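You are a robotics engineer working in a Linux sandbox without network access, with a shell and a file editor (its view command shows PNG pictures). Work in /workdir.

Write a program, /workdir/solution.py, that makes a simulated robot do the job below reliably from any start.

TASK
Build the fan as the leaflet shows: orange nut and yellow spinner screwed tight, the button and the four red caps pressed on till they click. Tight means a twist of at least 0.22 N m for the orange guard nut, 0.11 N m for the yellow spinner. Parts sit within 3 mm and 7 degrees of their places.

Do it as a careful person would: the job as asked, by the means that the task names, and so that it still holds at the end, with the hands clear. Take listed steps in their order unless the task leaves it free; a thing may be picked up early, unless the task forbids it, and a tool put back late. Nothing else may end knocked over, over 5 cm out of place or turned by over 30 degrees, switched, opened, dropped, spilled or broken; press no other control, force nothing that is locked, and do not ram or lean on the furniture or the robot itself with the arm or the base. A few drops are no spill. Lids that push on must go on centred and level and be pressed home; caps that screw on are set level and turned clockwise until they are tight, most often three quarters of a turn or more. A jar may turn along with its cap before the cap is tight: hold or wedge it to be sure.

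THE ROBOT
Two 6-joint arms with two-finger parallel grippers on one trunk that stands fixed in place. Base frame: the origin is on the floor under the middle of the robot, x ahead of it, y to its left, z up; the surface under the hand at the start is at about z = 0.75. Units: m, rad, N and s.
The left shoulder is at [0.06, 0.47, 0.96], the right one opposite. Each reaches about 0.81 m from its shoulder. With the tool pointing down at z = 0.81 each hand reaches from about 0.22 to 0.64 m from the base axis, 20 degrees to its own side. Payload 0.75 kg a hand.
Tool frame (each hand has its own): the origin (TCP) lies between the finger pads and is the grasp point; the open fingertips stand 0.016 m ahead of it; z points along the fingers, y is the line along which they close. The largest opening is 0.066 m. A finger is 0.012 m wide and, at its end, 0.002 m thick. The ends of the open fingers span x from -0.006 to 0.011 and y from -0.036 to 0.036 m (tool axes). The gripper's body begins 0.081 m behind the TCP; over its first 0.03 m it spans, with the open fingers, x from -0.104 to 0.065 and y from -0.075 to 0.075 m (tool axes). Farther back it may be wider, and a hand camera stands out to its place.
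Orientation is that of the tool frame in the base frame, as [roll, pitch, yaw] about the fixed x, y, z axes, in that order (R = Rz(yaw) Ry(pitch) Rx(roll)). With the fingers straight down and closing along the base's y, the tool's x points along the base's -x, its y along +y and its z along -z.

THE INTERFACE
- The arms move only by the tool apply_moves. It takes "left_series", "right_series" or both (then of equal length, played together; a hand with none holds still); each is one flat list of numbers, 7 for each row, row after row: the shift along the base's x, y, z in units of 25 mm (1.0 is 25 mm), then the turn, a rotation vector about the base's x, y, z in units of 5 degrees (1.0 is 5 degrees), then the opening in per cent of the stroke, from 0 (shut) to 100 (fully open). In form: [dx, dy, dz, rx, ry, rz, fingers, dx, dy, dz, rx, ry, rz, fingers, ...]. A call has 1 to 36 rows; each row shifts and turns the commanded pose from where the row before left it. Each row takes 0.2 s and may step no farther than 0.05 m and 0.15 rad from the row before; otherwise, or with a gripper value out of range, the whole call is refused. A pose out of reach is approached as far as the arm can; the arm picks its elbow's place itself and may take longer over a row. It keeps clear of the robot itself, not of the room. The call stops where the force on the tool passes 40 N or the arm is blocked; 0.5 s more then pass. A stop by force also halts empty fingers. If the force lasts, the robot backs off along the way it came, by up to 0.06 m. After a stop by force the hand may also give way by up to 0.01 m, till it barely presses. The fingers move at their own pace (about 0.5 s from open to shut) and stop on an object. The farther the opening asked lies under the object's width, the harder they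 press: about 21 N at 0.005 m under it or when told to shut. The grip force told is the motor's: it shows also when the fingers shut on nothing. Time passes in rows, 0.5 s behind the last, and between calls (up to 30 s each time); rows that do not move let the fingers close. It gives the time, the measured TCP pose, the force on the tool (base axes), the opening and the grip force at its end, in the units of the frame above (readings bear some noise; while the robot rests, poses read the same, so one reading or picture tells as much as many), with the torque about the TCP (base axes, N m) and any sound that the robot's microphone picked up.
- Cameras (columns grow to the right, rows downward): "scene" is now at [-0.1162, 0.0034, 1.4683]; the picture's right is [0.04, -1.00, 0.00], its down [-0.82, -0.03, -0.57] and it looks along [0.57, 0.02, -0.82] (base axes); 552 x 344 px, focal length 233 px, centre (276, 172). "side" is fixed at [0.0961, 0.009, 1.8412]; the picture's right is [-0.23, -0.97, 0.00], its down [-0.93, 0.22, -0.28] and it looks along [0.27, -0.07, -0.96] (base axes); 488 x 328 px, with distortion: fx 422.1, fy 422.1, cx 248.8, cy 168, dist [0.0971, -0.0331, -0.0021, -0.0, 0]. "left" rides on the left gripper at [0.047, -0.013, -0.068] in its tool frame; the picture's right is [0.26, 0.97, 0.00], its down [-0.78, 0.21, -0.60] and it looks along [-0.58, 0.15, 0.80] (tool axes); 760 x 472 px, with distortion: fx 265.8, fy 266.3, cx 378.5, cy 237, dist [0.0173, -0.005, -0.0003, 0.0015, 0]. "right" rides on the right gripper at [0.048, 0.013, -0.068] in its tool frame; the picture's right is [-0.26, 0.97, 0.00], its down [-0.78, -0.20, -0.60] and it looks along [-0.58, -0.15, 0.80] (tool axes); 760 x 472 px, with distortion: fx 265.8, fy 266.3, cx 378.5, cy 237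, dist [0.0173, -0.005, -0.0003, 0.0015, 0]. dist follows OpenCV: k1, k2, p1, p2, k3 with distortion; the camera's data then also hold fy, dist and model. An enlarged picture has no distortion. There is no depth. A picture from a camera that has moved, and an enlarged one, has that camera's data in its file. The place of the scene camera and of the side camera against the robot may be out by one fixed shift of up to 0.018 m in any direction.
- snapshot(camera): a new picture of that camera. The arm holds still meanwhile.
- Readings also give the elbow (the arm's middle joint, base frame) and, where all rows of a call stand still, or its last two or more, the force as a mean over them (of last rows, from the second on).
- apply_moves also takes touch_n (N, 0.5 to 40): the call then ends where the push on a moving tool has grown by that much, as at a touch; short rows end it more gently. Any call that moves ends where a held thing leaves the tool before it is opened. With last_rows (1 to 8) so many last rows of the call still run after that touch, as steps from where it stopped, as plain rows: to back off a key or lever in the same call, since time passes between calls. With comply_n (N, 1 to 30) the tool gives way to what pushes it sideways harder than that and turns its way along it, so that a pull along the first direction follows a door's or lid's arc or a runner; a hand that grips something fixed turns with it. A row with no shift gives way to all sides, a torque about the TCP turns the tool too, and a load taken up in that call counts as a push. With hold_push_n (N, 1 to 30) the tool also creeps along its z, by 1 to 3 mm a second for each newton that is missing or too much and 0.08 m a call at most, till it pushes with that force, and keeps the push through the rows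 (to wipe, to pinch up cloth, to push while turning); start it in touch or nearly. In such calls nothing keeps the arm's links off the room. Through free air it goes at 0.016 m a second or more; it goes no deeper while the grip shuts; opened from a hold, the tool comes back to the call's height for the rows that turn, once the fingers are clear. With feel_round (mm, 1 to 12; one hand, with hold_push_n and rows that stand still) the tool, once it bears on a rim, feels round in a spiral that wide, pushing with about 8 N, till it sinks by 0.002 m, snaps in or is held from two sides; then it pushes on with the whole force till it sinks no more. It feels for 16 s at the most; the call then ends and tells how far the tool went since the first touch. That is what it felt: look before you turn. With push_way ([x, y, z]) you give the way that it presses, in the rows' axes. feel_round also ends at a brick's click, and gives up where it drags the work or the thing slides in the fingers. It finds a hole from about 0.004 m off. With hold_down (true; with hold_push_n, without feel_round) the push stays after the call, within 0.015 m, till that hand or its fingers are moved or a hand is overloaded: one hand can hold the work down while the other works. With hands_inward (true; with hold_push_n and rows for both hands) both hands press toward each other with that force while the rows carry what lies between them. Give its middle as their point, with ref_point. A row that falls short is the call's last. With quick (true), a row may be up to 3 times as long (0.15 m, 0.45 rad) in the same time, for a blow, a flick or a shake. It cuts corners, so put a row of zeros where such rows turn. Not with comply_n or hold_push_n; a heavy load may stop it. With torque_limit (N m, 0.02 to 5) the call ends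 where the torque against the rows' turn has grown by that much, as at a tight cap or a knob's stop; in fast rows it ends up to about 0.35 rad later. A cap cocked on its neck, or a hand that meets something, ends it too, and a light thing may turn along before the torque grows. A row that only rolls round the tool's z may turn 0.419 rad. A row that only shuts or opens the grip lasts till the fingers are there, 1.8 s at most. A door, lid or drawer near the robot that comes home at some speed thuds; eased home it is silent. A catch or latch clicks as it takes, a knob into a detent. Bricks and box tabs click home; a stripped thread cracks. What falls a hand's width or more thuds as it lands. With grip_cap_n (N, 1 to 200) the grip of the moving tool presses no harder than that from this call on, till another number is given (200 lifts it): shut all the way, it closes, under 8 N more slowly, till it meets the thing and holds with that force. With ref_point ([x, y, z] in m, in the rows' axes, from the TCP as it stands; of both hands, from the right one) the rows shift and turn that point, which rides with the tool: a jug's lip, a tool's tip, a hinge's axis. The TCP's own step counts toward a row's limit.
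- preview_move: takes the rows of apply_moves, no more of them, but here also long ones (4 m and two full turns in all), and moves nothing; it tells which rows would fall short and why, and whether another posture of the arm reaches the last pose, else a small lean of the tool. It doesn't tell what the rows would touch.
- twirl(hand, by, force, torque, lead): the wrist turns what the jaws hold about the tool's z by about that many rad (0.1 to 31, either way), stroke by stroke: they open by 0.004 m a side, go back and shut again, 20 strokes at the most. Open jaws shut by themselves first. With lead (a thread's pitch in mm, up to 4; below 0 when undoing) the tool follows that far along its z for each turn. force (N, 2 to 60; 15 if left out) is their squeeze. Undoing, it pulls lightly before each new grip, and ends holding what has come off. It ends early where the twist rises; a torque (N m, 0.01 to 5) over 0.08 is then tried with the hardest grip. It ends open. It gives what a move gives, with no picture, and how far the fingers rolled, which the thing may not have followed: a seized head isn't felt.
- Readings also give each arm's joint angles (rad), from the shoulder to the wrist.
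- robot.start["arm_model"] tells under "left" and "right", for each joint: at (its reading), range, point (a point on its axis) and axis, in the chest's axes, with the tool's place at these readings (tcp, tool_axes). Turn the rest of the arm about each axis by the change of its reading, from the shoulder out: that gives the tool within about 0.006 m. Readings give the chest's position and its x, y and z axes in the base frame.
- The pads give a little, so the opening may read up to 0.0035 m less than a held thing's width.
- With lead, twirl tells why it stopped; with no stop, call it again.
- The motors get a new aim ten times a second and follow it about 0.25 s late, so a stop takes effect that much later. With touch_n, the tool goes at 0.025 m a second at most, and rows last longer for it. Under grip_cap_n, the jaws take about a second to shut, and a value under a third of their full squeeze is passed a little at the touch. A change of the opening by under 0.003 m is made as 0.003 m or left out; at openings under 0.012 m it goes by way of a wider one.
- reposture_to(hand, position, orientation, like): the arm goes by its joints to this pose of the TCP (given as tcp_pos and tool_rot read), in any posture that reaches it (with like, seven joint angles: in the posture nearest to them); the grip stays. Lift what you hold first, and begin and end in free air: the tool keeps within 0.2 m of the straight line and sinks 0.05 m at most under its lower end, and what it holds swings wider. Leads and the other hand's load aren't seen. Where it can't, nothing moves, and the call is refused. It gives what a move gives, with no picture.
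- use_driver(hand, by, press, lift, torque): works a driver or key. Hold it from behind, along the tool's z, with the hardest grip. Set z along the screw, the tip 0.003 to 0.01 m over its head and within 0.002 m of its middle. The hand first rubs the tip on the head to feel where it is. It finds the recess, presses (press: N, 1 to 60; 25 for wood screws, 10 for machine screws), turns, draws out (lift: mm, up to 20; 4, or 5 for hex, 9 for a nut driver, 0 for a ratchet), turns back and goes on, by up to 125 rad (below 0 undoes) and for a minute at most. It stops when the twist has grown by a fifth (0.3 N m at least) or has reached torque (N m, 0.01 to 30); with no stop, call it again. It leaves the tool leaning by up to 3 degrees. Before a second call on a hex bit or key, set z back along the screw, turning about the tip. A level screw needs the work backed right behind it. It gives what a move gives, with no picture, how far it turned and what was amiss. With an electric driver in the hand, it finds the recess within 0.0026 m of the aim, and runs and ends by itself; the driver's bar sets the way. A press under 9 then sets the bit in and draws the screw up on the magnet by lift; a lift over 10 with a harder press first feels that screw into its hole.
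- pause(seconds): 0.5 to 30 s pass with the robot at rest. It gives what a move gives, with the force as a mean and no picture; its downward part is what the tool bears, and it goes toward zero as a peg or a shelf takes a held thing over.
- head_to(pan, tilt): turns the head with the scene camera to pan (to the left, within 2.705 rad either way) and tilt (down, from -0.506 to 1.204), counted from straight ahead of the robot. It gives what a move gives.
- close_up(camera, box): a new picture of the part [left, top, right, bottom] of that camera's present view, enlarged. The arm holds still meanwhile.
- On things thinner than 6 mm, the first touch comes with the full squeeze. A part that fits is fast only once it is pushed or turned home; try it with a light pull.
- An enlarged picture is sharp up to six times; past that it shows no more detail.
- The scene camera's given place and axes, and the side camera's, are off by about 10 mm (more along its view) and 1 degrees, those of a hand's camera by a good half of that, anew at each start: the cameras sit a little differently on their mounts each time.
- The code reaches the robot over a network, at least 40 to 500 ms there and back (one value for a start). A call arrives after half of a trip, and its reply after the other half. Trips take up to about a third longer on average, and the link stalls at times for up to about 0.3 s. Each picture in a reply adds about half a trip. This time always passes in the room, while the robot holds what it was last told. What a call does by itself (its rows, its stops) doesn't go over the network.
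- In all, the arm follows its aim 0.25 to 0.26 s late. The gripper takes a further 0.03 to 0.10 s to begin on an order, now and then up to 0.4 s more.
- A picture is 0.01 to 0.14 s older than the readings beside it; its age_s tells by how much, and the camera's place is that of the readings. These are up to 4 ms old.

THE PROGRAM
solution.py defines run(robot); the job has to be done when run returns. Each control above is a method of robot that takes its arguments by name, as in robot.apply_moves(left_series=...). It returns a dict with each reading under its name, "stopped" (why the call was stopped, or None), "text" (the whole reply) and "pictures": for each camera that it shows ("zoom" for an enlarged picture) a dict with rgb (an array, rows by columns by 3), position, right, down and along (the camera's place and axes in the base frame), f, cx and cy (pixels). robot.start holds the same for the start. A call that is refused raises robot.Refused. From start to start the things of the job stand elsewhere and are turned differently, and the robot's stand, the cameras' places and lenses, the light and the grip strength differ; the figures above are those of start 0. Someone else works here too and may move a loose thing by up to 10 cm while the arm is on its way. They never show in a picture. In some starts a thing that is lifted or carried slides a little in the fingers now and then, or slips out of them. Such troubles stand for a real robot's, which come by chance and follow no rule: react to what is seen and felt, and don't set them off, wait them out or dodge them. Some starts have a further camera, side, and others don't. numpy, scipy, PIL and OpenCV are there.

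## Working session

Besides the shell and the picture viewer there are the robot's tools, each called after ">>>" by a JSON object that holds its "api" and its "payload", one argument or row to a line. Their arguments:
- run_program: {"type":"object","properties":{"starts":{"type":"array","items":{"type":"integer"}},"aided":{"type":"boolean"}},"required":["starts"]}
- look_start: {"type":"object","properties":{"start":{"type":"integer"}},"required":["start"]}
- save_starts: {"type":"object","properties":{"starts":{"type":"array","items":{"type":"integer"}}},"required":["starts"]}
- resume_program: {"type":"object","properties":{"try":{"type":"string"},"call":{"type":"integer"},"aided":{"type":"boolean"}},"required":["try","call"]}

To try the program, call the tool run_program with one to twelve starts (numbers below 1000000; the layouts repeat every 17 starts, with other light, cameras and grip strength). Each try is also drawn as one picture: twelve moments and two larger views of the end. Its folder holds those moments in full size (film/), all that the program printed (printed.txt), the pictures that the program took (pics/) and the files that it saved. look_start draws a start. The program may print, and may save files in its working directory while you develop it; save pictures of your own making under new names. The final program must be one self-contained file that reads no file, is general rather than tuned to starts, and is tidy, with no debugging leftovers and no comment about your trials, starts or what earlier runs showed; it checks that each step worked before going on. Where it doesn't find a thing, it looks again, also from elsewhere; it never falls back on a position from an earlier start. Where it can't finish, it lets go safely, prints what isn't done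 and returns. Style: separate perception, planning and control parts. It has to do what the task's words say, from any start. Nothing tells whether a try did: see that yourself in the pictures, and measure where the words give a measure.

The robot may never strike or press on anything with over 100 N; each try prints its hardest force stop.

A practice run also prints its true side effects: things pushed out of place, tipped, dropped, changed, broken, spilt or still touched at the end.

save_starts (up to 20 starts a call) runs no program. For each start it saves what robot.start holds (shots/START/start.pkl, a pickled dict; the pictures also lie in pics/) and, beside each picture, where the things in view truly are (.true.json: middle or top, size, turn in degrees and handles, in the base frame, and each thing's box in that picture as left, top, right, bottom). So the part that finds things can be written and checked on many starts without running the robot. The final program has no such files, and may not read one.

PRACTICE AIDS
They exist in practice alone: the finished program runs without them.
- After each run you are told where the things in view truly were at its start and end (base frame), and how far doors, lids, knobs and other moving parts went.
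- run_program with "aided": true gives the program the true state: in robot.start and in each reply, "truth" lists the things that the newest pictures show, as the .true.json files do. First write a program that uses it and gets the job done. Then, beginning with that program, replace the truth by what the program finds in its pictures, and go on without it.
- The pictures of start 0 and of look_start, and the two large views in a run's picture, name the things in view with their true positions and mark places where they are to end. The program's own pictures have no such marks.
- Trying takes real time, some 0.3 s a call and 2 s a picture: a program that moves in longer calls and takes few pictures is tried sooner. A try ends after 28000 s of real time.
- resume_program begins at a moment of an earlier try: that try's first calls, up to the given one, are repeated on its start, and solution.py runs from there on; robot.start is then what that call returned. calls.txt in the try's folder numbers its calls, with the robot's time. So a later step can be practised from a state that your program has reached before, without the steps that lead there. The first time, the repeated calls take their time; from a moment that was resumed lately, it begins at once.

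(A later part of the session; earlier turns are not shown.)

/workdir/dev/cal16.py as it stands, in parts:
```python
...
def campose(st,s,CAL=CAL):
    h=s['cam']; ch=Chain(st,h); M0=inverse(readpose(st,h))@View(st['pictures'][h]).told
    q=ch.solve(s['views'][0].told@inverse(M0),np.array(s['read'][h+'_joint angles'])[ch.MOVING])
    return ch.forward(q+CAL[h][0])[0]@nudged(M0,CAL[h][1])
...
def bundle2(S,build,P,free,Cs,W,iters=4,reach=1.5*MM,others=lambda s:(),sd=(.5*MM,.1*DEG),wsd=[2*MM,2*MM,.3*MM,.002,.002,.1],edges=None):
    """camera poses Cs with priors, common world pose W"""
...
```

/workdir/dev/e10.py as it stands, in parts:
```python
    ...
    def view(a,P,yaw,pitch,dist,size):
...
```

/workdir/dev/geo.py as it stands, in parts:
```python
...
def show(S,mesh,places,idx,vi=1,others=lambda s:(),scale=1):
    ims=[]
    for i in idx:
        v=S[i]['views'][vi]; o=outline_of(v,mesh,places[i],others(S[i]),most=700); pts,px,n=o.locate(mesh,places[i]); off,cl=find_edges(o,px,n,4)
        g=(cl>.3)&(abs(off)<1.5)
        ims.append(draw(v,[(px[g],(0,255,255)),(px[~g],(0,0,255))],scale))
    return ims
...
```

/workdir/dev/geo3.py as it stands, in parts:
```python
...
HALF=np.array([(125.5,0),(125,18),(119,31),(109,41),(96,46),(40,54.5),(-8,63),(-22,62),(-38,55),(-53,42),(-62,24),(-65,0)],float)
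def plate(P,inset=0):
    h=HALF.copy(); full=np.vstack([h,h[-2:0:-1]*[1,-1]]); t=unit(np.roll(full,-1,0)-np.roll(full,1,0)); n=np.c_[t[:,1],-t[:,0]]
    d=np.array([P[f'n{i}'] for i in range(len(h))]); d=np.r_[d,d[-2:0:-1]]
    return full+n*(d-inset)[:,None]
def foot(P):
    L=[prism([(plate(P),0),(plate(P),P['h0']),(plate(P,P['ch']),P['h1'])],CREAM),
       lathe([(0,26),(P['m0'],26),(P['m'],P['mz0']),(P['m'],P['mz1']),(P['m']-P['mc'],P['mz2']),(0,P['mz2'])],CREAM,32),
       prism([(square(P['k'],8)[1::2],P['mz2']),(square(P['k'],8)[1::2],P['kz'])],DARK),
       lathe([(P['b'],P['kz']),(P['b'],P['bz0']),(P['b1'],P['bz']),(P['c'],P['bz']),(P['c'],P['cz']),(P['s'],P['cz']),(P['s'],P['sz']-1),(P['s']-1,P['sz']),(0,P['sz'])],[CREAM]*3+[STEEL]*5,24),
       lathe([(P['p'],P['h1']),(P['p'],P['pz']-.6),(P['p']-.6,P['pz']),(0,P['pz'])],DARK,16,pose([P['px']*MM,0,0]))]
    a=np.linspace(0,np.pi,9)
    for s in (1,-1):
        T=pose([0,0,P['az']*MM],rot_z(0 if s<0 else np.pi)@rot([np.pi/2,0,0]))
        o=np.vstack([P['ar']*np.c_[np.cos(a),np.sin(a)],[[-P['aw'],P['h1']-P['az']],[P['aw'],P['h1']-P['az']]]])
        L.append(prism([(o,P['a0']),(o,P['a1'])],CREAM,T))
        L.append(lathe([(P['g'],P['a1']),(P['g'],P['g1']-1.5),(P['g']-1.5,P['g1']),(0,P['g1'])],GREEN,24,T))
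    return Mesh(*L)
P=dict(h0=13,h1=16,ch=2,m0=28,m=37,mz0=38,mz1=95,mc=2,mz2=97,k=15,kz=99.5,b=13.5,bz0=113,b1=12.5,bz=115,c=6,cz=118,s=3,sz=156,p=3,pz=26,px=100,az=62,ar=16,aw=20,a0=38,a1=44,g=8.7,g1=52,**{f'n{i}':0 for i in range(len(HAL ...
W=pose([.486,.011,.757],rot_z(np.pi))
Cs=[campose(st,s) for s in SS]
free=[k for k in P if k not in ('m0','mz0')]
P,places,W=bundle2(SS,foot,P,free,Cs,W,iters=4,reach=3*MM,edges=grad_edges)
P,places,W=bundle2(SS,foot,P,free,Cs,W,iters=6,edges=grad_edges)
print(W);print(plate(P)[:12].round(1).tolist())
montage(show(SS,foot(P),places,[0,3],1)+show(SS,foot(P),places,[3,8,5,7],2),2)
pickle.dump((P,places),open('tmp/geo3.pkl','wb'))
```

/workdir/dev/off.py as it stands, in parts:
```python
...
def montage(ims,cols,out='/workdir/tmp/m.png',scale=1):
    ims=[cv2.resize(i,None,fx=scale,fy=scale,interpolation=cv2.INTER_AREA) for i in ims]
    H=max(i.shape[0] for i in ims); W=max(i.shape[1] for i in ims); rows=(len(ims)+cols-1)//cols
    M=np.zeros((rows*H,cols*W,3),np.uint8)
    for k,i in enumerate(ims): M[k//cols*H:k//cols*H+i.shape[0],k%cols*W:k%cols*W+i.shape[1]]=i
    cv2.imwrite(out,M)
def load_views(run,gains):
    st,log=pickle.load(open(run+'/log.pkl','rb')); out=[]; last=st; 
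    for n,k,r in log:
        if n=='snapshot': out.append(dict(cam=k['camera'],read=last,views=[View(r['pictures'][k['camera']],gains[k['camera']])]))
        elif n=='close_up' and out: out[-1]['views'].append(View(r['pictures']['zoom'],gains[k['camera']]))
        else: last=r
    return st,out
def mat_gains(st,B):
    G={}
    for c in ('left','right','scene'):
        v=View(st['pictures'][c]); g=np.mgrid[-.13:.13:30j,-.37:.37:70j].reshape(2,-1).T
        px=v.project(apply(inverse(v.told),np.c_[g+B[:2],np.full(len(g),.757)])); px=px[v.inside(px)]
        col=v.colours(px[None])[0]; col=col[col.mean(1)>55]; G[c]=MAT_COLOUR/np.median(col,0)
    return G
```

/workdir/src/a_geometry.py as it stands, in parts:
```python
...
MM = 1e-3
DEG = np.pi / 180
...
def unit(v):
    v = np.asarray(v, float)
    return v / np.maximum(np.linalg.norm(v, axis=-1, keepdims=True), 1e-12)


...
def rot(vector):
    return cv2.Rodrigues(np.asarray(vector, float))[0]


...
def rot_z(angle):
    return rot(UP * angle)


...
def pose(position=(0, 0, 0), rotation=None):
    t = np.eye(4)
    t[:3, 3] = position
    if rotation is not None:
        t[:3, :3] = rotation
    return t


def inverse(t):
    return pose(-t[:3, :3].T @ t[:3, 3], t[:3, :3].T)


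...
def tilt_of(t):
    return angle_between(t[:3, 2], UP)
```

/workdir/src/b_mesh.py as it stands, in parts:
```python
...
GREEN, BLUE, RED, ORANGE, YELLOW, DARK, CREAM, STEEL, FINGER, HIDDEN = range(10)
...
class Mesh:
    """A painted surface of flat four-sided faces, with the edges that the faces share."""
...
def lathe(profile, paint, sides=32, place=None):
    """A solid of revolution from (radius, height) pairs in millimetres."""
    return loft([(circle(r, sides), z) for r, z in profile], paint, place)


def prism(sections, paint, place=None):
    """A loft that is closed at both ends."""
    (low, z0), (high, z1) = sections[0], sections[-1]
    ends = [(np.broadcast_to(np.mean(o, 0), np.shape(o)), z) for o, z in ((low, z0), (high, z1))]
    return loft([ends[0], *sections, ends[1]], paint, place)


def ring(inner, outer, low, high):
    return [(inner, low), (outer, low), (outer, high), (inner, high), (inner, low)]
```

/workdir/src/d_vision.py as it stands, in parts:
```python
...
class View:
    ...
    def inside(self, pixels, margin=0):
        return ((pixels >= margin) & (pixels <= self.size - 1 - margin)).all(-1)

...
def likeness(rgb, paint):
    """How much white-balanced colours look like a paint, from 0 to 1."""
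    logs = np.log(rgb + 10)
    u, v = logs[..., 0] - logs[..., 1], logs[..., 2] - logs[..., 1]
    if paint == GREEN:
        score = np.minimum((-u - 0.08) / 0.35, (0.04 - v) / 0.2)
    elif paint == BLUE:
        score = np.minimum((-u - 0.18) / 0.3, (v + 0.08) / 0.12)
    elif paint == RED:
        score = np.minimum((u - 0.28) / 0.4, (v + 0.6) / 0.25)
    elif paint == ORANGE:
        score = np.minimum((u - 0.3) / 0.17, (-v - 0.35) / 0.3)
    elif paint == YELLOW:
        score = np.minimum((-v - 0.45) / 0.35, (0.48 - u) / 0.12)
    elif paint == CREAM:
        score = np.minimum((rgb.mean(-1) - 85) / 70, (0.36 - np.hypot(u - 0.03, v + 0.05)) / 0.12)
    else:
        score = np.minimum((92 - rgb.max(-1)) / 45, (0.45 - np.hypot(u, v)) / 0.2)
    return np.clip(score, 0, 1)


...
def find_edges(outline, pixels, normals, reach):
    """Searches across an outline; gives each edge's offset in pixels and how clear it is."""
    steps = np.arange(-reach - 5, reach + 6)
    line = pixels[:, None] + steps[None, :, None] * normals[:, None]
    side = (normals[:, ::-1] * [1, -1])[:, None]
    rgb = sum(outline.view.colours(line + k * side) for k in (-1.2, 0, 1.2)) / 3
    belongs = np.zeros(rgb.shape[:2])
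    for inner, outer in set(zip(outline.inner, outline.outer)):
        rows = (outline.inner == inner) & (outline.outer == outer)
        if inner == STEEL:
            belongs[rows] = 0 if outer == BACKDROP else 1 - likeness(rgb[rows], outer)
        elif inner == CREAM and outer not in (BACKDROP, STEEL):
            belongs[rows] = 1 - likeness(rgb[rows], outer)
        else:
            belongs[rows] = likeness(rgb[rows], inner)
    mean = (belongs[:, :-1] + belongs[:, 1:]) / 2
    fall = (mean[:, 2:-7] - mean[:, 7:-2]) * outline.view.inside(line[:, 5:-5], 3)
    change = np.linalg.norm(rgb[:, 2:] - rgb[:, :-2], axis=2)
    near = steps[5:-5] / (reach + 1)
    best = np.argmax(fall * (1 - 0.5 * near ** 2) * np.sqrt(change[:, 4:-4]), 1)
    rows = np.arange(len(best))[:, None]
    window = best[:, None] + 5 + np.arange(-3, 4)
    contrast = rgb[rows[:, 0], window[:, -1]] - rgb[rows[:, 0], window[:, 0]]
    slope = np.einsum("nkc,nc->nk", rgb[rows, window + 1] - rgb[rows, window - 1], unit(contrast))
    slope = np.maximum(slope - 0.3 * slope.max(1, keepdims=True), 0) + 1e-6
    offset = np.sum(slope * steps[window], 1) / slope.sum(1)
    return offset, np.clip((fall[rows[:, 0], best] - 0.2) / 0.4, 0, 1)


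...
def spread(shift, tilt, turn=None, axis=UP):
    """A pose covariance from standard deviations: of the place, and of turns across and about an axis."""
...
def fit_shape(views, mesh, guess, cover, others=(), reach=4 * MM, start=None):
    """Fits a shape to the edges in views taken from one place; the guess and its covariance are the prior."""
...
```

View /workdir/tmp/m2.png

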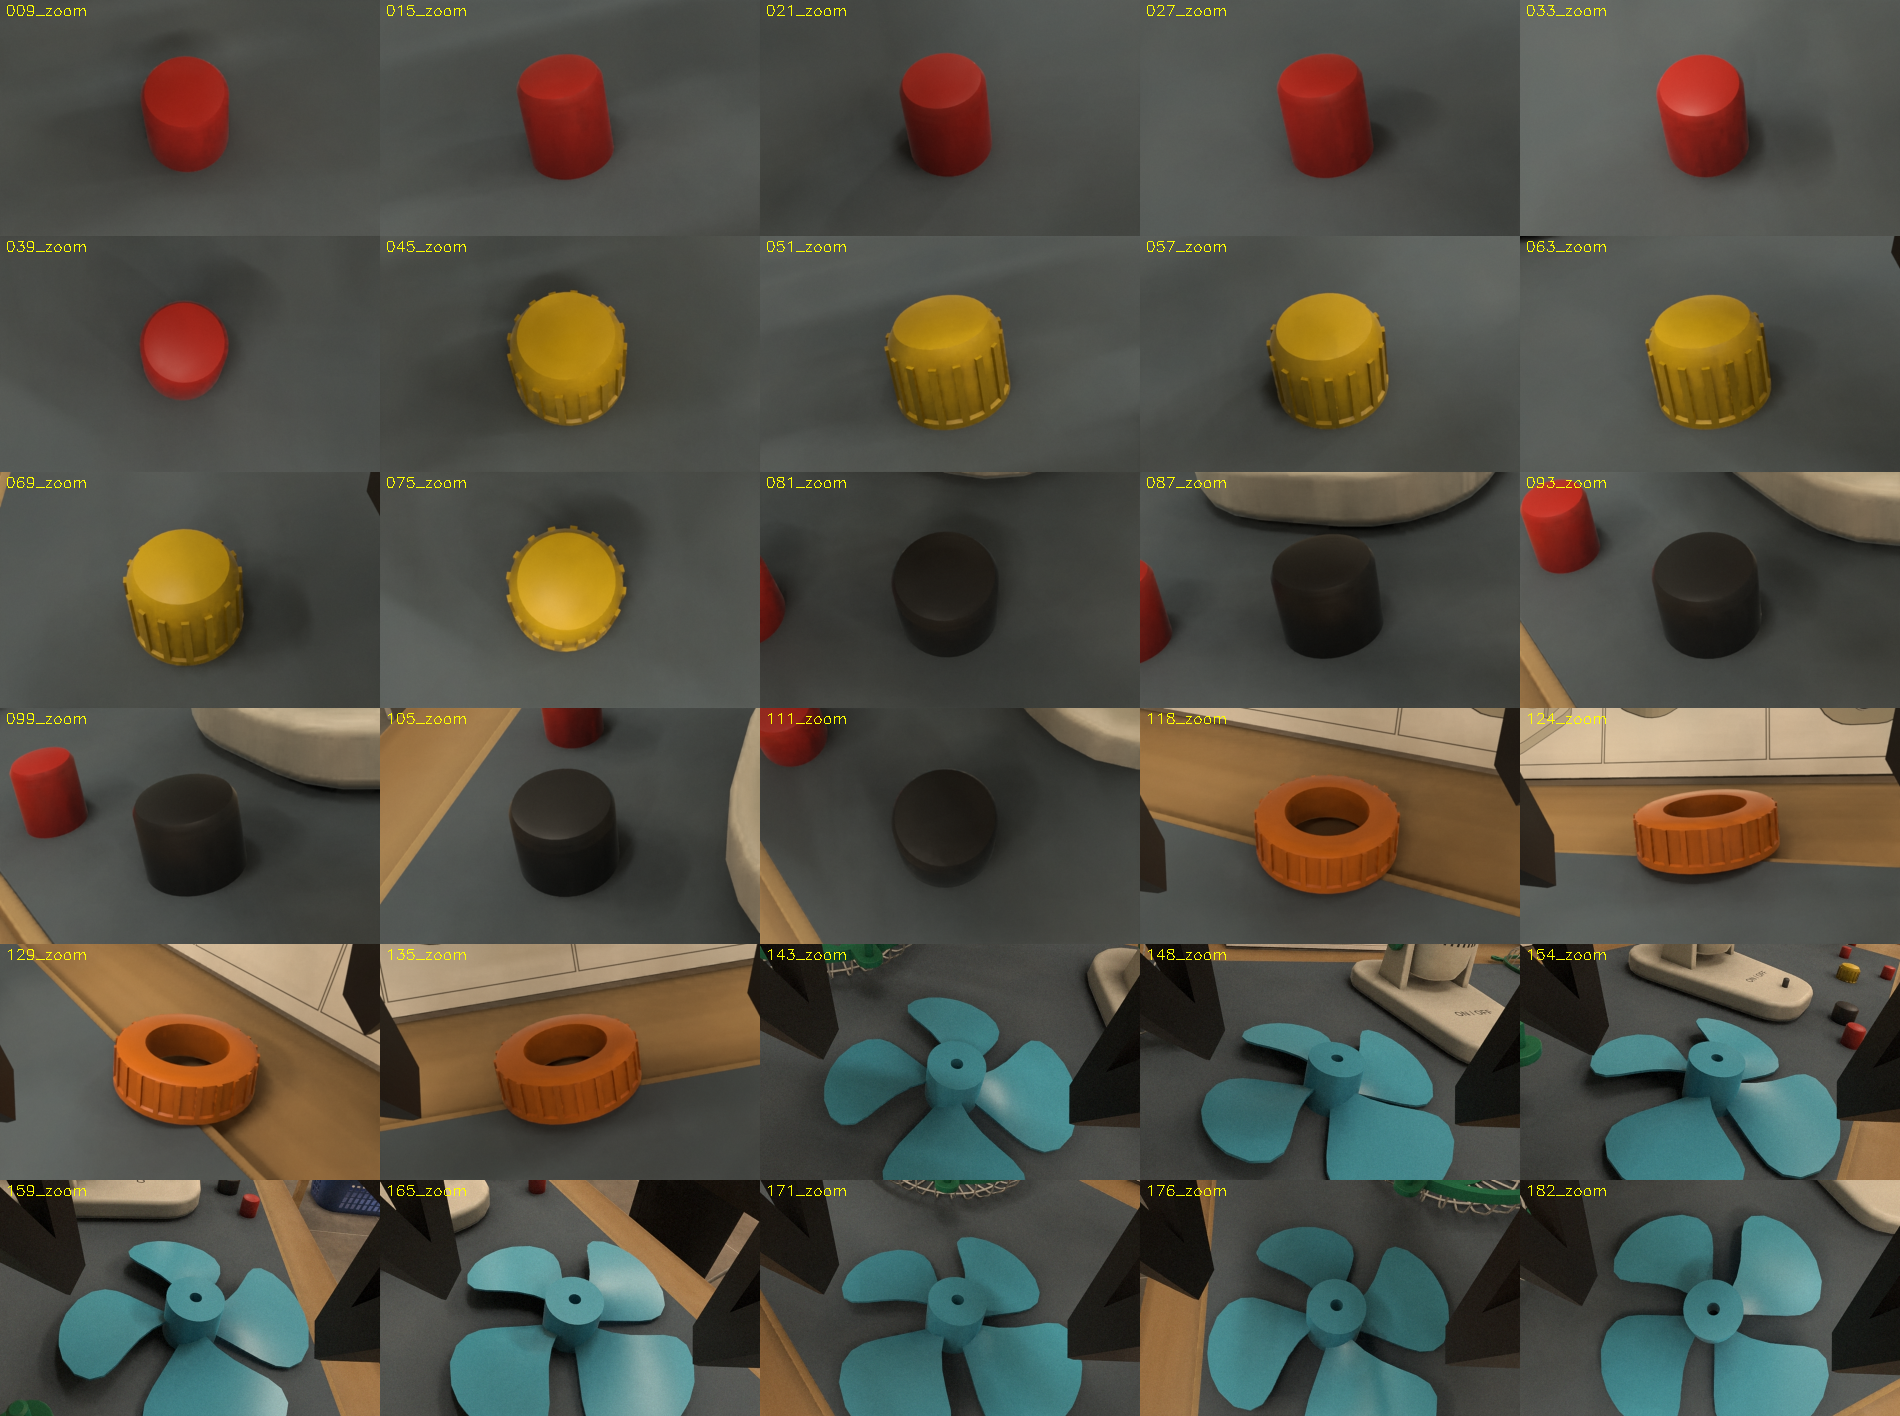

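```bash
cd /workdir && python - <<'E'
s=open('src/b_mesh.py').read()
s=s.replace("ends = [(np.broadcast_to(np.mean(o, 0), np.shape(o)), z) for o, z in ((low, z0), (high, z1))]","ends = [(np.broadcast_to(np.mean(o, 0), np.shape(o)), np.mean(z)) for o, z in ((low, z0), (high, z1))]")
open('src/b_mesh.py','w').write(s)
E
cat > dev/geo6.py <<'E'
exec(open('/workdir/dev/cal16.py').read())
st0=pickle.load(open('runs/008_start16/log.pkl','rb'))[0]
st,S=load_views('runs/015_start16',mat_gains(st0,[.445,.01]))
_,S8=load_views('runs/008_start16',mat_gains(st0,[.445,.01]))
for s in S[:22]: s['views']=s['views'][1:]
def knob(paint):
    return lambda P:Mesh(lathe([(0,0),(P['r']-P['b'],0),(P['r'],P['b']),(P['r'],P['z0']),(P['r1'],P['z1']),(0,P['z2'])],paint,32))
def nut(P): return Mesh(lathe([(P['ri'],0),(P['r']-P['b'],0),(P['r'],P['b']),(P['r'],P['z0']),(P['r1'],P['z1']),(P['ri'],P['z1']),(P['ri'],0)],ORANGE,48))
B=np.array([(13,-6),(30,-15),(46,-23),(54,-23.5),(62,-19),(68,-9),(71,3),(70.5,17),(67,30),(61,40),(53,44),(46,41),(36,23),(24,11),(13,6)],float)
def blade(P):
    t=unit(np.roll(B,-1,0)-np.roll(B,1,0)); n=np.c_[t[:,1],-t[:,0]]
    return B+n*np.array([P[f'n{i}'] for i in range(len(B))])[:,None]+t*np.array([P[f't{i}'] for i in range(len(B))])[:,None],np.array([P[f'z{i}'] for i in range(len(B))])
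def prop(P):
    o,z=blade(P)
    return Mesh(lathe(ring(P['ri'],P['r'],0,P['h']),BLUE,32),*[prism([(o,z-P['t']),(o,z)],BLUE,pose(rotation=rot_z(k*np.pi/2))) for k in range(4)])
ims=[]
for name,build,P,SS,W,wsd in (
   ('cap',knob(RED),dict(r=8,b=.3,z0=16.5,r1=7,z1=18,z2=18),S[:6],pose([0.376,-0.272,.757]),None),
   ('spin',knob(YELLOW),dict(r=13.4,b=.5,z0=16,r1=10,z1=20.5,z2=21),S[6:12],pose([0.35,-0.153,.757]),None),
   ('button',knob(DARK),dict(r=11,b=.3,z0=15,r1=10,z1=16.7,z2=17),S[12:18],pose([0.328,-0.014,.757]),None),
   ('nut',nut,dict(r=23.7,b=.8,z0=13,r1=22.5,z1=14,ri=13.5),S[18:22],pose([0.605,-0.137,.756],rot([0,.26,0])),[.003]*3+[.1]*3),
   ('prop',prop,dict(ri=3.4,r=16,h=28,t=1.5,**{f'n{i}':0 for i in range(15)},**{f't{i}':0 for i in range(15)},**{f'z{i}':7+.2*B[i,1] for i in range(15)}),S[22:]+S8[13:17],pose([.37,.165,.757]),None)):
    Cs=[campose(st,s) for s in SS]
    if name!='prop':
        f=fit_shape(SS[0]['views'],build(P),inverse(Cs[0])@W,spread(.002,.01),reach=3*MM); W=Cs[0]@f.place; W[2,3]=.757 if name!='nut' else W[2,3]
        if name!='nut': W[:3,:3]=np.eye(3)
    kw=dict(wsd=wsd) if wsd else dict(wsd=[2*MM,2*MM,1*MM,.001,.001,.1])
    P,places,W=bundle2(SS,build,P,list(P),Cs,W,iters=4,reach=3*MM,**kw)
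    P,places,W=bundle2(SS,build,P,list(P),Cs,W,iters=5,reach=1*MM,**kw); print(name,W[:3,3]*1000,tilt_of(W)/DEG)
    ims+=show(SS,build(P),places,[1] if name!='prop' else [0,2,4,7,9],-1)
print(np.c_[blade(P)].round(1).tolist())
montage(ims,3,scale=.8)
E
time python dev/geo6.py
```

```text
med 0.2079531697050455 r=7.98(0.02) b=-0.00(0.02) z0=15.86(0.07) r1=7.24(0.04) z1=17.43(0.06) z2=18.00(1.00)
W [-0.296 -0.025  0.009 -0.051 -0.108 -0.129] cam rms [0.15  0.132 0.198 0.064 0.069 0.008]
med 0.20055828137106063 r=7.98(0.02) b=-0.00(0.02) z0=15.85(0.07) r1=7.24(0.04) z1=17.42(0.06) z2=18.00(1.00)
W [ 0.035 -0.018 -0.005 -0.033 -0.082 -0.062] cam rms [0.152 0.143 0.206 0.059 0.054 0.008]
cap [ 375.419 -272.261  757.004] 0.2085110866457776
med 0.5431017307681012 r=13.44(0.04) b=-0.25(0.28) z0=15.95(0.27) r1=10.76(0.07) z1=19.47(0.27) z2=21.00(1.00)
W [ 0.253 -0.023 -0.419 -0.087 -0.061  0.346] cam rms [0.25  0.098 0.269 0.059 0.045 0.014]
med 0.44186394935816015 r=13.47(0.04) b=0.02(0.02) z0=16.16(0.07) r1=10.74(0.06) z1=19.72(0.08) z2=21.00(1.00)
W [ 0.025 -0.018 -0.266 -0.068 -0.053  1.191] cam rms [0.265 0.083 0.247 0.052 0.041 0.014]
spin [ 349.608 -153.424  756.315] 0.19374051530703873
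med 0.21810180205315305 r=10.89(0.04) b=-0.18(0.21) z0=14.46(0.21) r1=10.19(0.05) z1=16.23(0.20) z2=17.00(1.00)
W [ 0.159 -0.034 -1.213 -0.036 -0.083 -0.68 ] cam rms [0.201 0.158 0.109 0.033 0.069 0.014]
med 0.21652184534796742 r=10.91(0.04) b=0.02(0.03) z0=14.61(0.10) r1=10.20(0.05) z1=16.44(0.08) z2=17.00(1.00)
W [ 0.087  0.098 -0.372 -0.044 -0.075 -0.83 ] cam rms [0.193 0.15  0.086 0.036 0.065 0.013]
button [327.624 -14.712 755.414] 0.17824425116656212
med 0.40302992598588283 r=23.81(0.12) b=0.08(0.07) z0=13.43(0.11) r1=22.87(0.17) z1=14.15(0.15) ri=13.88(0.15)
W [ 1.423  0.6   -1.435 -0.803  1.024 -1.396] cam rms [0.232 0.159 0.135 0.031 0.027 0.011]
med 0.2586046770353084 r=23.87(0.12) b=-0.04(0.03) z0=13.24(0.10) r1=22.40(0.31) z1=14.16(0.12) ri=14.02(0.14)
W [ 0.301  0.156 -0.134 -0.284 -0.244 -1.528] cam rms [0.186 0.113 0.095 0.02  0.012 0.012]
nut [ 604.273 -137.481  755.193] 14.917910791099455
med 0.3940209338576246 ri=3.33(0.08) r=16.12(0.03) h=27.98(0.08) t=0.59(0.03) n0=-0.60(0.42) n1=-1.44(0.19) n2=-2.23(0.22) n3=-1.95(0.21) n4=-0.97(0.16) n5=0.13(0.12) n6=0.28(0.11) n7=0.08(0.11) n8=-1.50(0.11) n9=-3.24(0.11) n10=-1.17(0.22) n11=5.96(0.26) n12=5.54(0.15) n13=3.34(0.11) n14=0.66(0.30) t0=-0.27(0.91) t1=10.08(0.25) t2=0.49(0.13) t3=1.25(0.18) t4=1.08(0.26) t5=0.00(0.30) t6=0.92(0.32) t7=0.49(0.33) t8=2.51(0.32) t9=3.83(0.33) t10=0.96(0.25) t11=0.13(0.11) t12=6.75(0.19) t13=0.92(0.21) t14=1.92(0.96) z0=5.74(0.09) z1=4.06(0.06) z2=3.87(0.06) z3=4.04(0.07) z4=4.73(0.07) z5=6.00(0.06) z6=7.81(0.07) z7=9.78(0.07) z8=11.95(0.07) z9=13.96(0.07) z10=14.48(0.08) z11=16.83(0.07) z12=15.62(0.06) z13=15.03(0.07) z14=14.33(0.16)
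W [ 0.438 -0.479 -0.044  0.03  -0.038 -1.285] cam rms [0.165 0.224 0.13  0.029 0.034 0.042]
med 0.34312408597811234 ri=3.33(0.08) r=16.12(0.03) h=27.99(0.08) t=0.56(0.03) n0=-0.73(0.43) n1=-1.91(0.19) n2=-2.79(0.23) n3=-2.46(0.22) n4=-1.28(0.16) n5=-0.04(0.12) n6=0.17(0.11) n7=0.09(0.11) n8=-1.71(0.11) n9=-3.21(0.11) n10=0.38(0.20) n11=6.10(0.25) n12=5.89(0.15) n13=3.61(0.12) n14=0.78(0.29) t0=-0.34(0.90) t1=10.13(0.25) t2=0.63(0.13) t3=1.66(0.18) t4=1.70(0.26) t5=0.70(0.30) t6=1.57(0.32) t7=1.40(0.33) t8=3.88(0.32) t9=6.15(0.30) t10=6.63(0.22) t11=3.65(0.10) t12=6.42(0.18) t13=0.92(0.21) t14=1.88(0.96) z0=5.74(0.09) z1=4.06(0.06) z2=3.86(0.06) z3=4.04(0.07) z4=4.72(0.07) z5=5.99(0.07) z6=7.80(0.07) z7=9.76(0.07) z8=12.07(0.07) z9=14.21(0.07) z10=15.41(0.07) z11=16.61(0.07) z12=15.67(0.06) z13=15.02(0.07) z14=14.35(0.16)
W [ 0.037  0.002 -0.067  0.005 -0.017 -0.614] cam rms [0.165 0.227 0.125 0.03  0.038 0.043]
prop [370.475 164.523 756.889] 0.06540078604444244
[[13.4, -5.3, 5.7], [39.9, -17.9, 4.1], [47.5, -20.6, 3.9], [55.0, -20.7, 4.0], [62.3, -16.9, 4.7], [68.2, -8.3, 6.0], [71.3, 4.5, 7.8], [70.4, 18.4, 9.8], [63.9, 32.9, 12.1], [54.4, 42.1, 14.2], [46.4, 44.8, 15.4], [39.0, 42.0, 16.6], [27.5, 21.3, 15.7], [21.1, 13.4, 15.0], [11.3, 4.8, 14.4]]
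real	0m13.337s
user	0m23.377s
sys	0m0.643s
```

View /workdir/tmp/m.png

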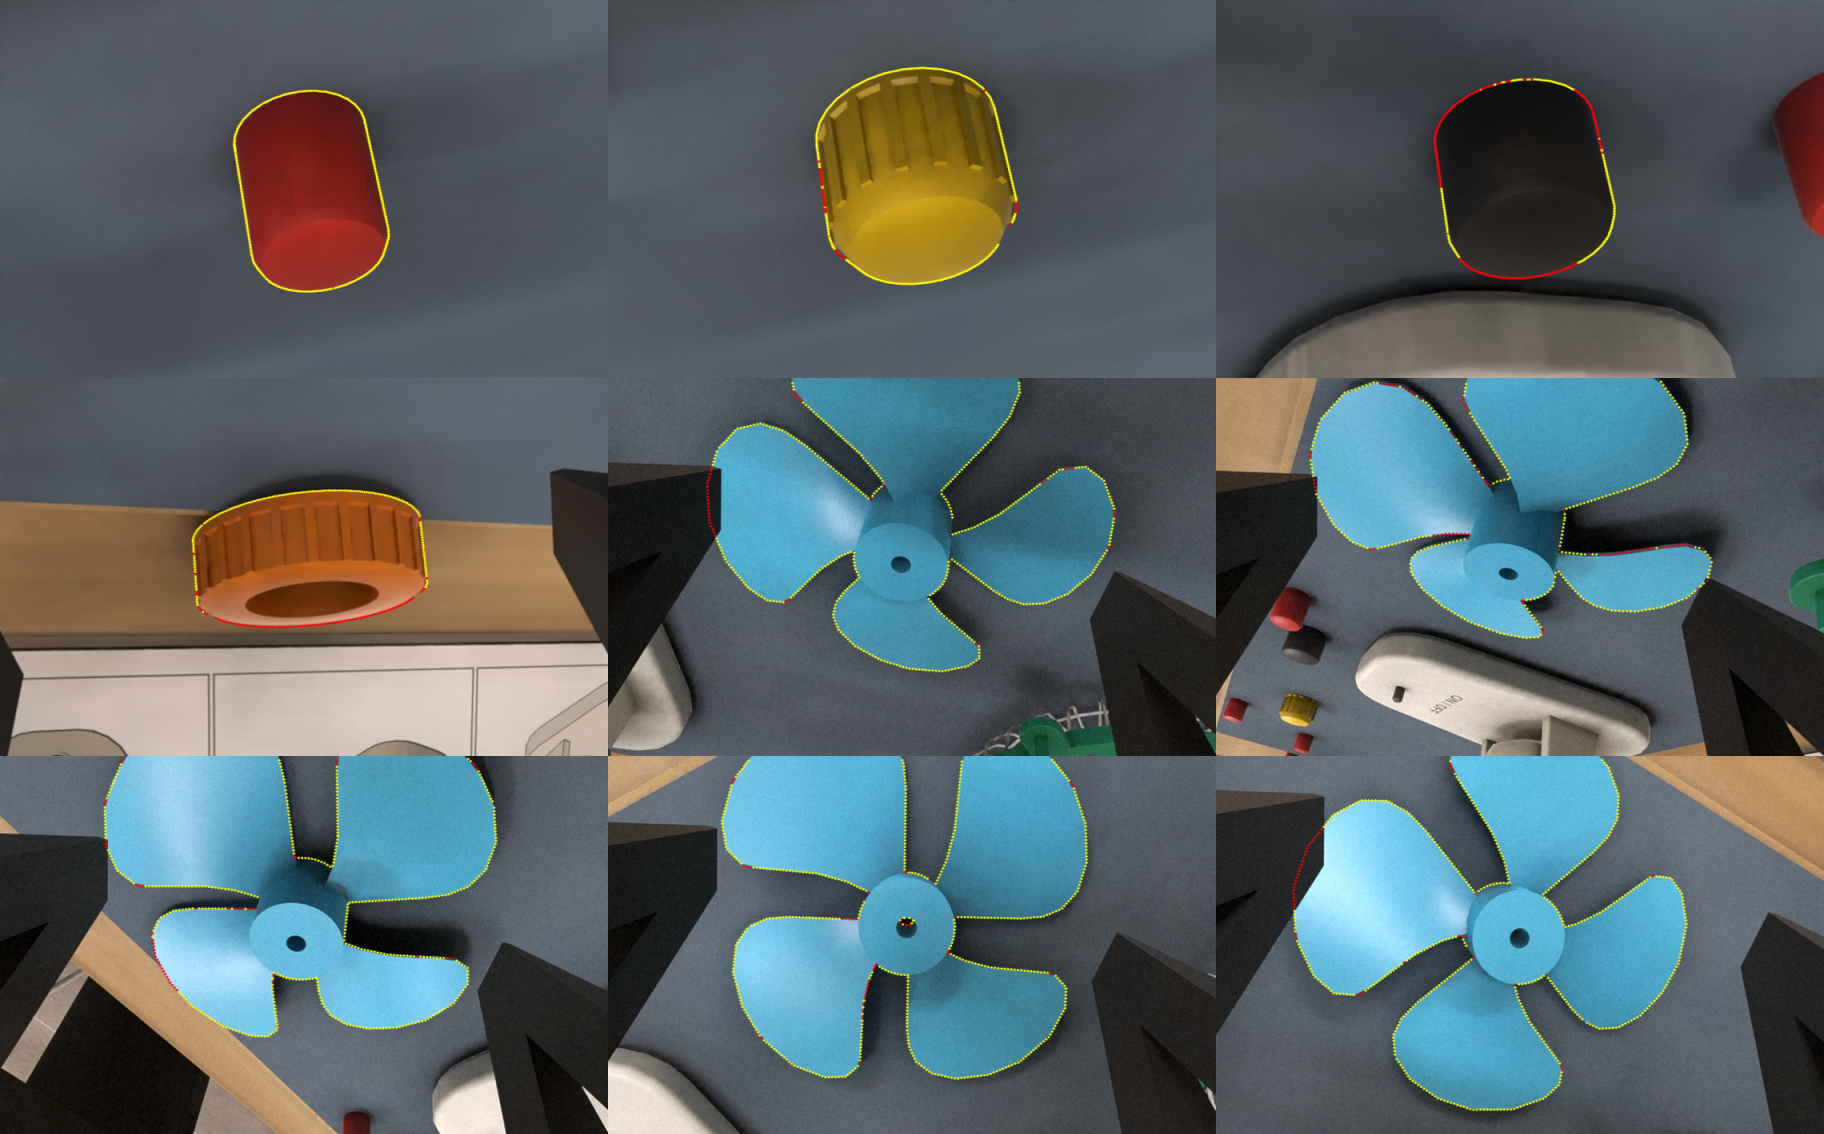

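```bash
cd /workdir && python - <<'E'
s=open('/workdir/dev/geo3.py').read()
s=s.replace("prism([(plate(P),0),(plate(P),P['h0'])","prism([(plate(P,1.5),1),(plate(P),P['hb']),(plate(P),P['h0'])")
s=s.replace("(P['b'],P['bz0']),(P['b1'],P['bz']),(P['c'],P['bz'])","(P['b'],P['bz']),(P['c'],P['bz'])").replace("[CREAM]*3+[STEEL]*5","[CREAM]*2+[STEEL]*5")
i=s.index('P=dict(h0'); j=s.index('W=pose')
s=s[:i]+"P=dict(hb=4,h0=17.5,h1=20,ch=1.5,m0=28,m=36,mz0=42,mz1=93,mc=2,mz2=95,k=15,kz=97.5,b=13.5,bz=112,c=6,cz=117,s=3,sz=156,p=3,pz=30,px=100,az=63,ar=16,aw=19,a0=38,a1=44,g=8.5,g1=51,**{f'n{i}':0 for i in range(len(HALF))})\n"+s[j:]
s=s.replace("('m0','mz0')","('m0','mz0','sz','a0')").replace("edges=grad_edges)","edges=grad_edges,wsd=[.002,.002,.002,.002,.002,.1])")
s=s.replace("montage(show(SS,foot(P),places,[0,3],1)+show(SS,foot(P),places,[3,8,5,7],2),2)","montage(show(SS,foot(P),places,[5,8],1),2)")
open('/workdir/dev/geo3.py','w').write(s)
E
python dev/geo3.py; python - <<'E'
import pickle
G=pickle.load(open('/workdir/tmp/geo2.pkl','rb'))
for k in G: print(k,{a:round(float(b),2) for a,b in G[k][0].items()})
E
```

```text
med 0.6729569423259905 hb=9.59(0.41) h0=18.18(0.19) h1=20.71(0.15) ch=1.48(0.12) m=36.12(0.03) mz1=93.10(0.07) mc=1.99(0.04) mz2=95.17(0.06) k=14.80(0.02) kz=97.63(0.07) b=13.52(0.02) bz=112.82(0.06) c=5.90(0.02) cz=117.26(0.06) s=2.93(0.01) p=2.86(0.04) pz=30.50(0.23) px=100.13(0.10) az=63.17(0.08) ar=15.73(0.05) aw=19.01(0.22) a1=43.65(0.04) g=8.52(0.03) g1=50.93(0.05) n0=-0.42(0.13) n1=-0.42(0.11) n2=0.65(0.12) n3=0.86(0.10) n4=0.46(0.07) n5=0.72(0.06) n6=-0.33(0.08) n7=-0.78(0.14) n8=0.62(0.13) n9=0.82(0.12) n10=1.79(0.12) n11=1.66(0.14)
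W [-0.43  -1.02  -1.157 -0.17  -0.178  0.101] cam rms [0.649 0.532 0.501 0.159 0.087 0.079]
med 0.5924829806408345 hb=9.84(0.44) h0=18.09(0.19) h1=20.74(0.15) ch=1.53(0.12) m=36.12(0.03) mz1=93.07(0.07) mc=2.01(0.04) mz2=95.16(0.06) k=14.80(0.02) kz=97.61(0.07) b=13.52(0.02) bz=112.81(0.05) c=5.91(0.02) cz=117.22(0.05) s=2.92(0.01) p=2.86(0.04) pz=30.49(0.21) px=100.12(0.10) az=63.15(0.08) ar=15.73(0.05) aw=19.03(0.22) a1=43.64(0.04) g=8.52(0.03) g1=50.93(0.05) n0=-0.39(0.13) n1=-0.42(0.12) n2=0.68(0.12) n3=0.89(0.10) n4=0.47(0.07) n5=0.73(0.06) n6=-0.33(0.08) n7=-0.75(0.14) n8=0.60(0.13) n9=0.81(0.11) n10=1.76(0.12) n11=1.56(0.13)
W [ 0.045 -0.07   0.053 -0.011 -0.023 -0.012] cam rms [0.664 0.526 0.522 0.155 0.087 0.078]
[[-1.     0.002 -0.004  0.486]
 [-0.002 -1.     0.003  0.01 ]
 [-0.004  0.003  1.     0.756]
 [ 0.     0.     0.     1.   ]]
[[125.1, 0.0], [124.6, 17.9], [119.6, 31.4], [109.5, 41.7], [96.1, 46.5], [40.1, 55.2], [-8.0, 62.7], [-21.8, 61.3], [-38.3, 55.5], [-53.6, 42.5], [-63.7, 24.5], [-66.6, 0.0]]
rear {'ri': 82.93, 'ro': 88.0, 'z0': 30.77, 'z1': 39.09, 'sq': 15.55, 'hub': 37.07, 't': 0.17, 'pr': 99.06, 'lr': 8.86, 'l0': 34.38, 'l1': 38.94, 'p': 2.91, 'pz': 51.7}
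front {'ri': 83.07, 'ro': 88.0, 'z1': 6.0, 'k0': 41.08, 'k': 20.01, 'k1': 53.48, 'k2': 17.97, 'k3': 55.83, 'w': 13.13, 'w1': 56.0, 'pr': 99.05, 'ei': 3.65, 'eo': 8.96, 'e1': 3.88, 'bw': 6.11}
```

View /workdir/tmp/m.png

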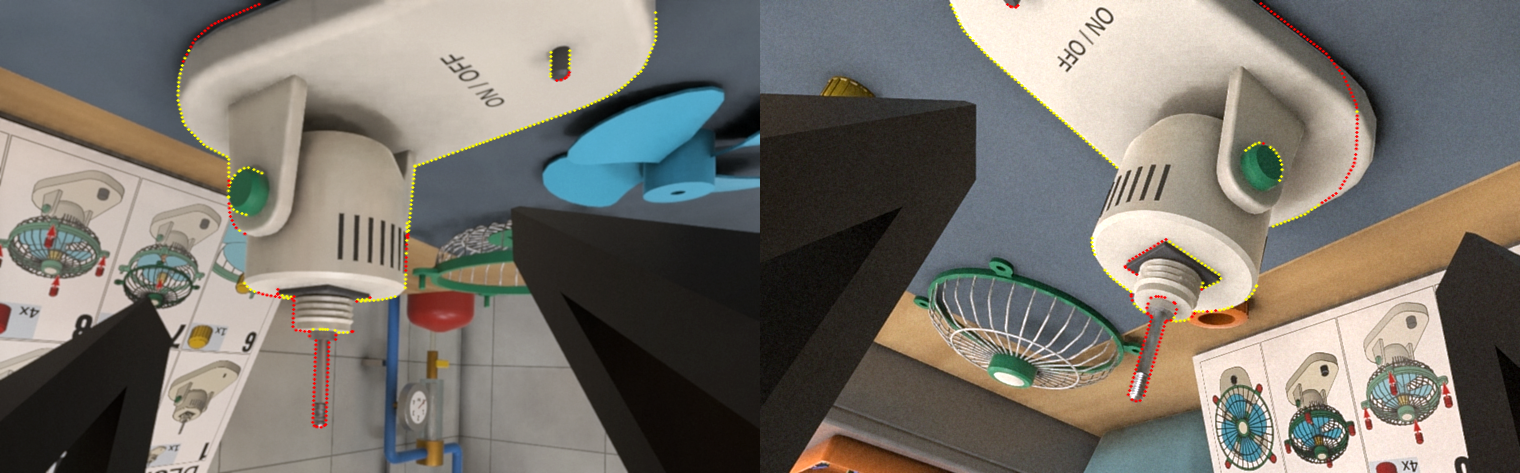

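```bash
cd /workdir && python - <<'E'
s=open('src/d_vision.py').read()
s=s.replace("""        score = np.minimum((rgb.mean(-1) - 85) / 70, (0.36 - np.hypot(u - 0.03, v + 0.05)) / 0.12)
""","""        light = rgb.mean(-1)
        score = np.maximum((light - 110) / 60, np.minimum((u - v + 0.1) / 0.18, (light - 40) / 30))
        score = np.minimum(score, (0.36 - np.hypot(u - 0.03, v + 0.05)) / 0.12)
""")
s=s.replace("""        if inner == STEEL:
""","""        if inner in (DARK, FINGER) and outer in (BACKDROP, CREAM):
            belongs[rows] = -np.log(rgb[rows].max(-1) + 10) / 0.5
        elif inner == STEEL:
""")
s=s.replace("fall = (mean[:, 2:-7] - mean[:, 7:-2]) * outline.view.inside(line[:, 5:-5], 3)","fall = np.minimum(mean[:, 2:-7] - mean[:, 7:-2], 1) * outline.view.inside(line[:, 5:-5], 3)")
open('src/d_vision.py','w').write(s)
s=open('dev/geo3.py').read()
s=s.replace("P,places,W=bundle2(SS,foot,P,free,Cs,W,iters=4,reach=3*MM","P,places,W=bundle2(SS,foot,P,free,Cs,W,iters=4,reach=4*MM").replace("hb=4,","hb=2,")
open('dev/geo3.py','w').write(s)
E
python dev/geo3.py
```

```text
med 0.6876960366888312 hb=3.99(0.13) h0=16.26(0.16) h1=18.57(0.10) ch=1.28(0.10) m=36.50(0.02) mz1=92.07(0.05) mc=2.15(0.04) mz2=94.28(0.04) k=14.93(0.01) kz=96.75(0.04) b=13.66(0.02) bz=111.89(0.05) c=5.99(0.02) cz=116.52(0.05) s=2.95(0.01) p=2.94(0.03) pz=28.74(0.10) px=101.13(0.06) az=61.94(0.06) ar=15.47(0.07) aw=19.46(0.20) a1=44.18(0.03) g=8.61(0.03) g1=51.44(0.04) n0=0.80(0.10) n1=0.95(0.07) n2=1.77(0.09) n3=1.71(0.08) n4=1.14(0.05) n5=1.36(0.05) n6=0.33(0.07) n7=0.08(0.09) n8=1.48(0.08) n9=1.84(0.09) n10=2.61(0.11) n11=2.46(0.14)
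W [ 0.94  -0.59  -1.848 -0.114 -0.235  0.092] cam rms [0.697 1.597 0.788 0.166 0.137 0.077]
med 0.6158483362486527 hb=3.95(0.13) h0=16.34(0.16) h1=18.53(0.09) ch=1.24(0.10) m=36.51(0.02) mz1=92.12(0.05) mc=2.16(0.04) mz2=94.32(0.04) k=14.93(0.01) kz=96.79(0.04) b=13.66(0.02) bz=111.94(0.04) c=6.00(0.02) cz=116.56(0.04) s=2.94(0.01) p=2.94(0.03) pz=28.74(0.10) px=101.20(0.06) az=61.96(0.05) ar=15.41(0.06) aw=19.53(0.20) a1=44.22(0.03) g=8.61(0.03) g1=51.47(0.03) n0=0.85(0.10) n1=1.03(0.07) n2=1.82(0.09) n3=1.76(0.08) n4=1.16(0.05) n5=1.38(0.05) n6=0.35(0.06) n7=0.10(0.09) n8=1.50(0.08) n9=1.85(0.09) n10=2.60(0.11) n11=2.42(0.13)
W [ 0.172 -0.02  -0.098 -0.005 -0.031 -0.006] cam rms [0.725 1.653 0.791 0.166 0.138 0.08 ]
[[-1.     0.002 -0.005  0.487]
 [-0.002 -1.     0.002  0.01 ]
 [-0.005  0.002  1.     0.755]
 [ 0.     0.     0.     1.   ]]
[[126.4, 0.0], [126.0, 18.2], [120.5, 32.0], [110.0, 42.5], [96.2, 47.1], [40.2, 55.9], [-8.0, 63.4], [-22.0, 62.1], [-38.8, 56.3], [-54.5, 43.1], [-64.5, 24.7], [-67.4, 0.0]]
```

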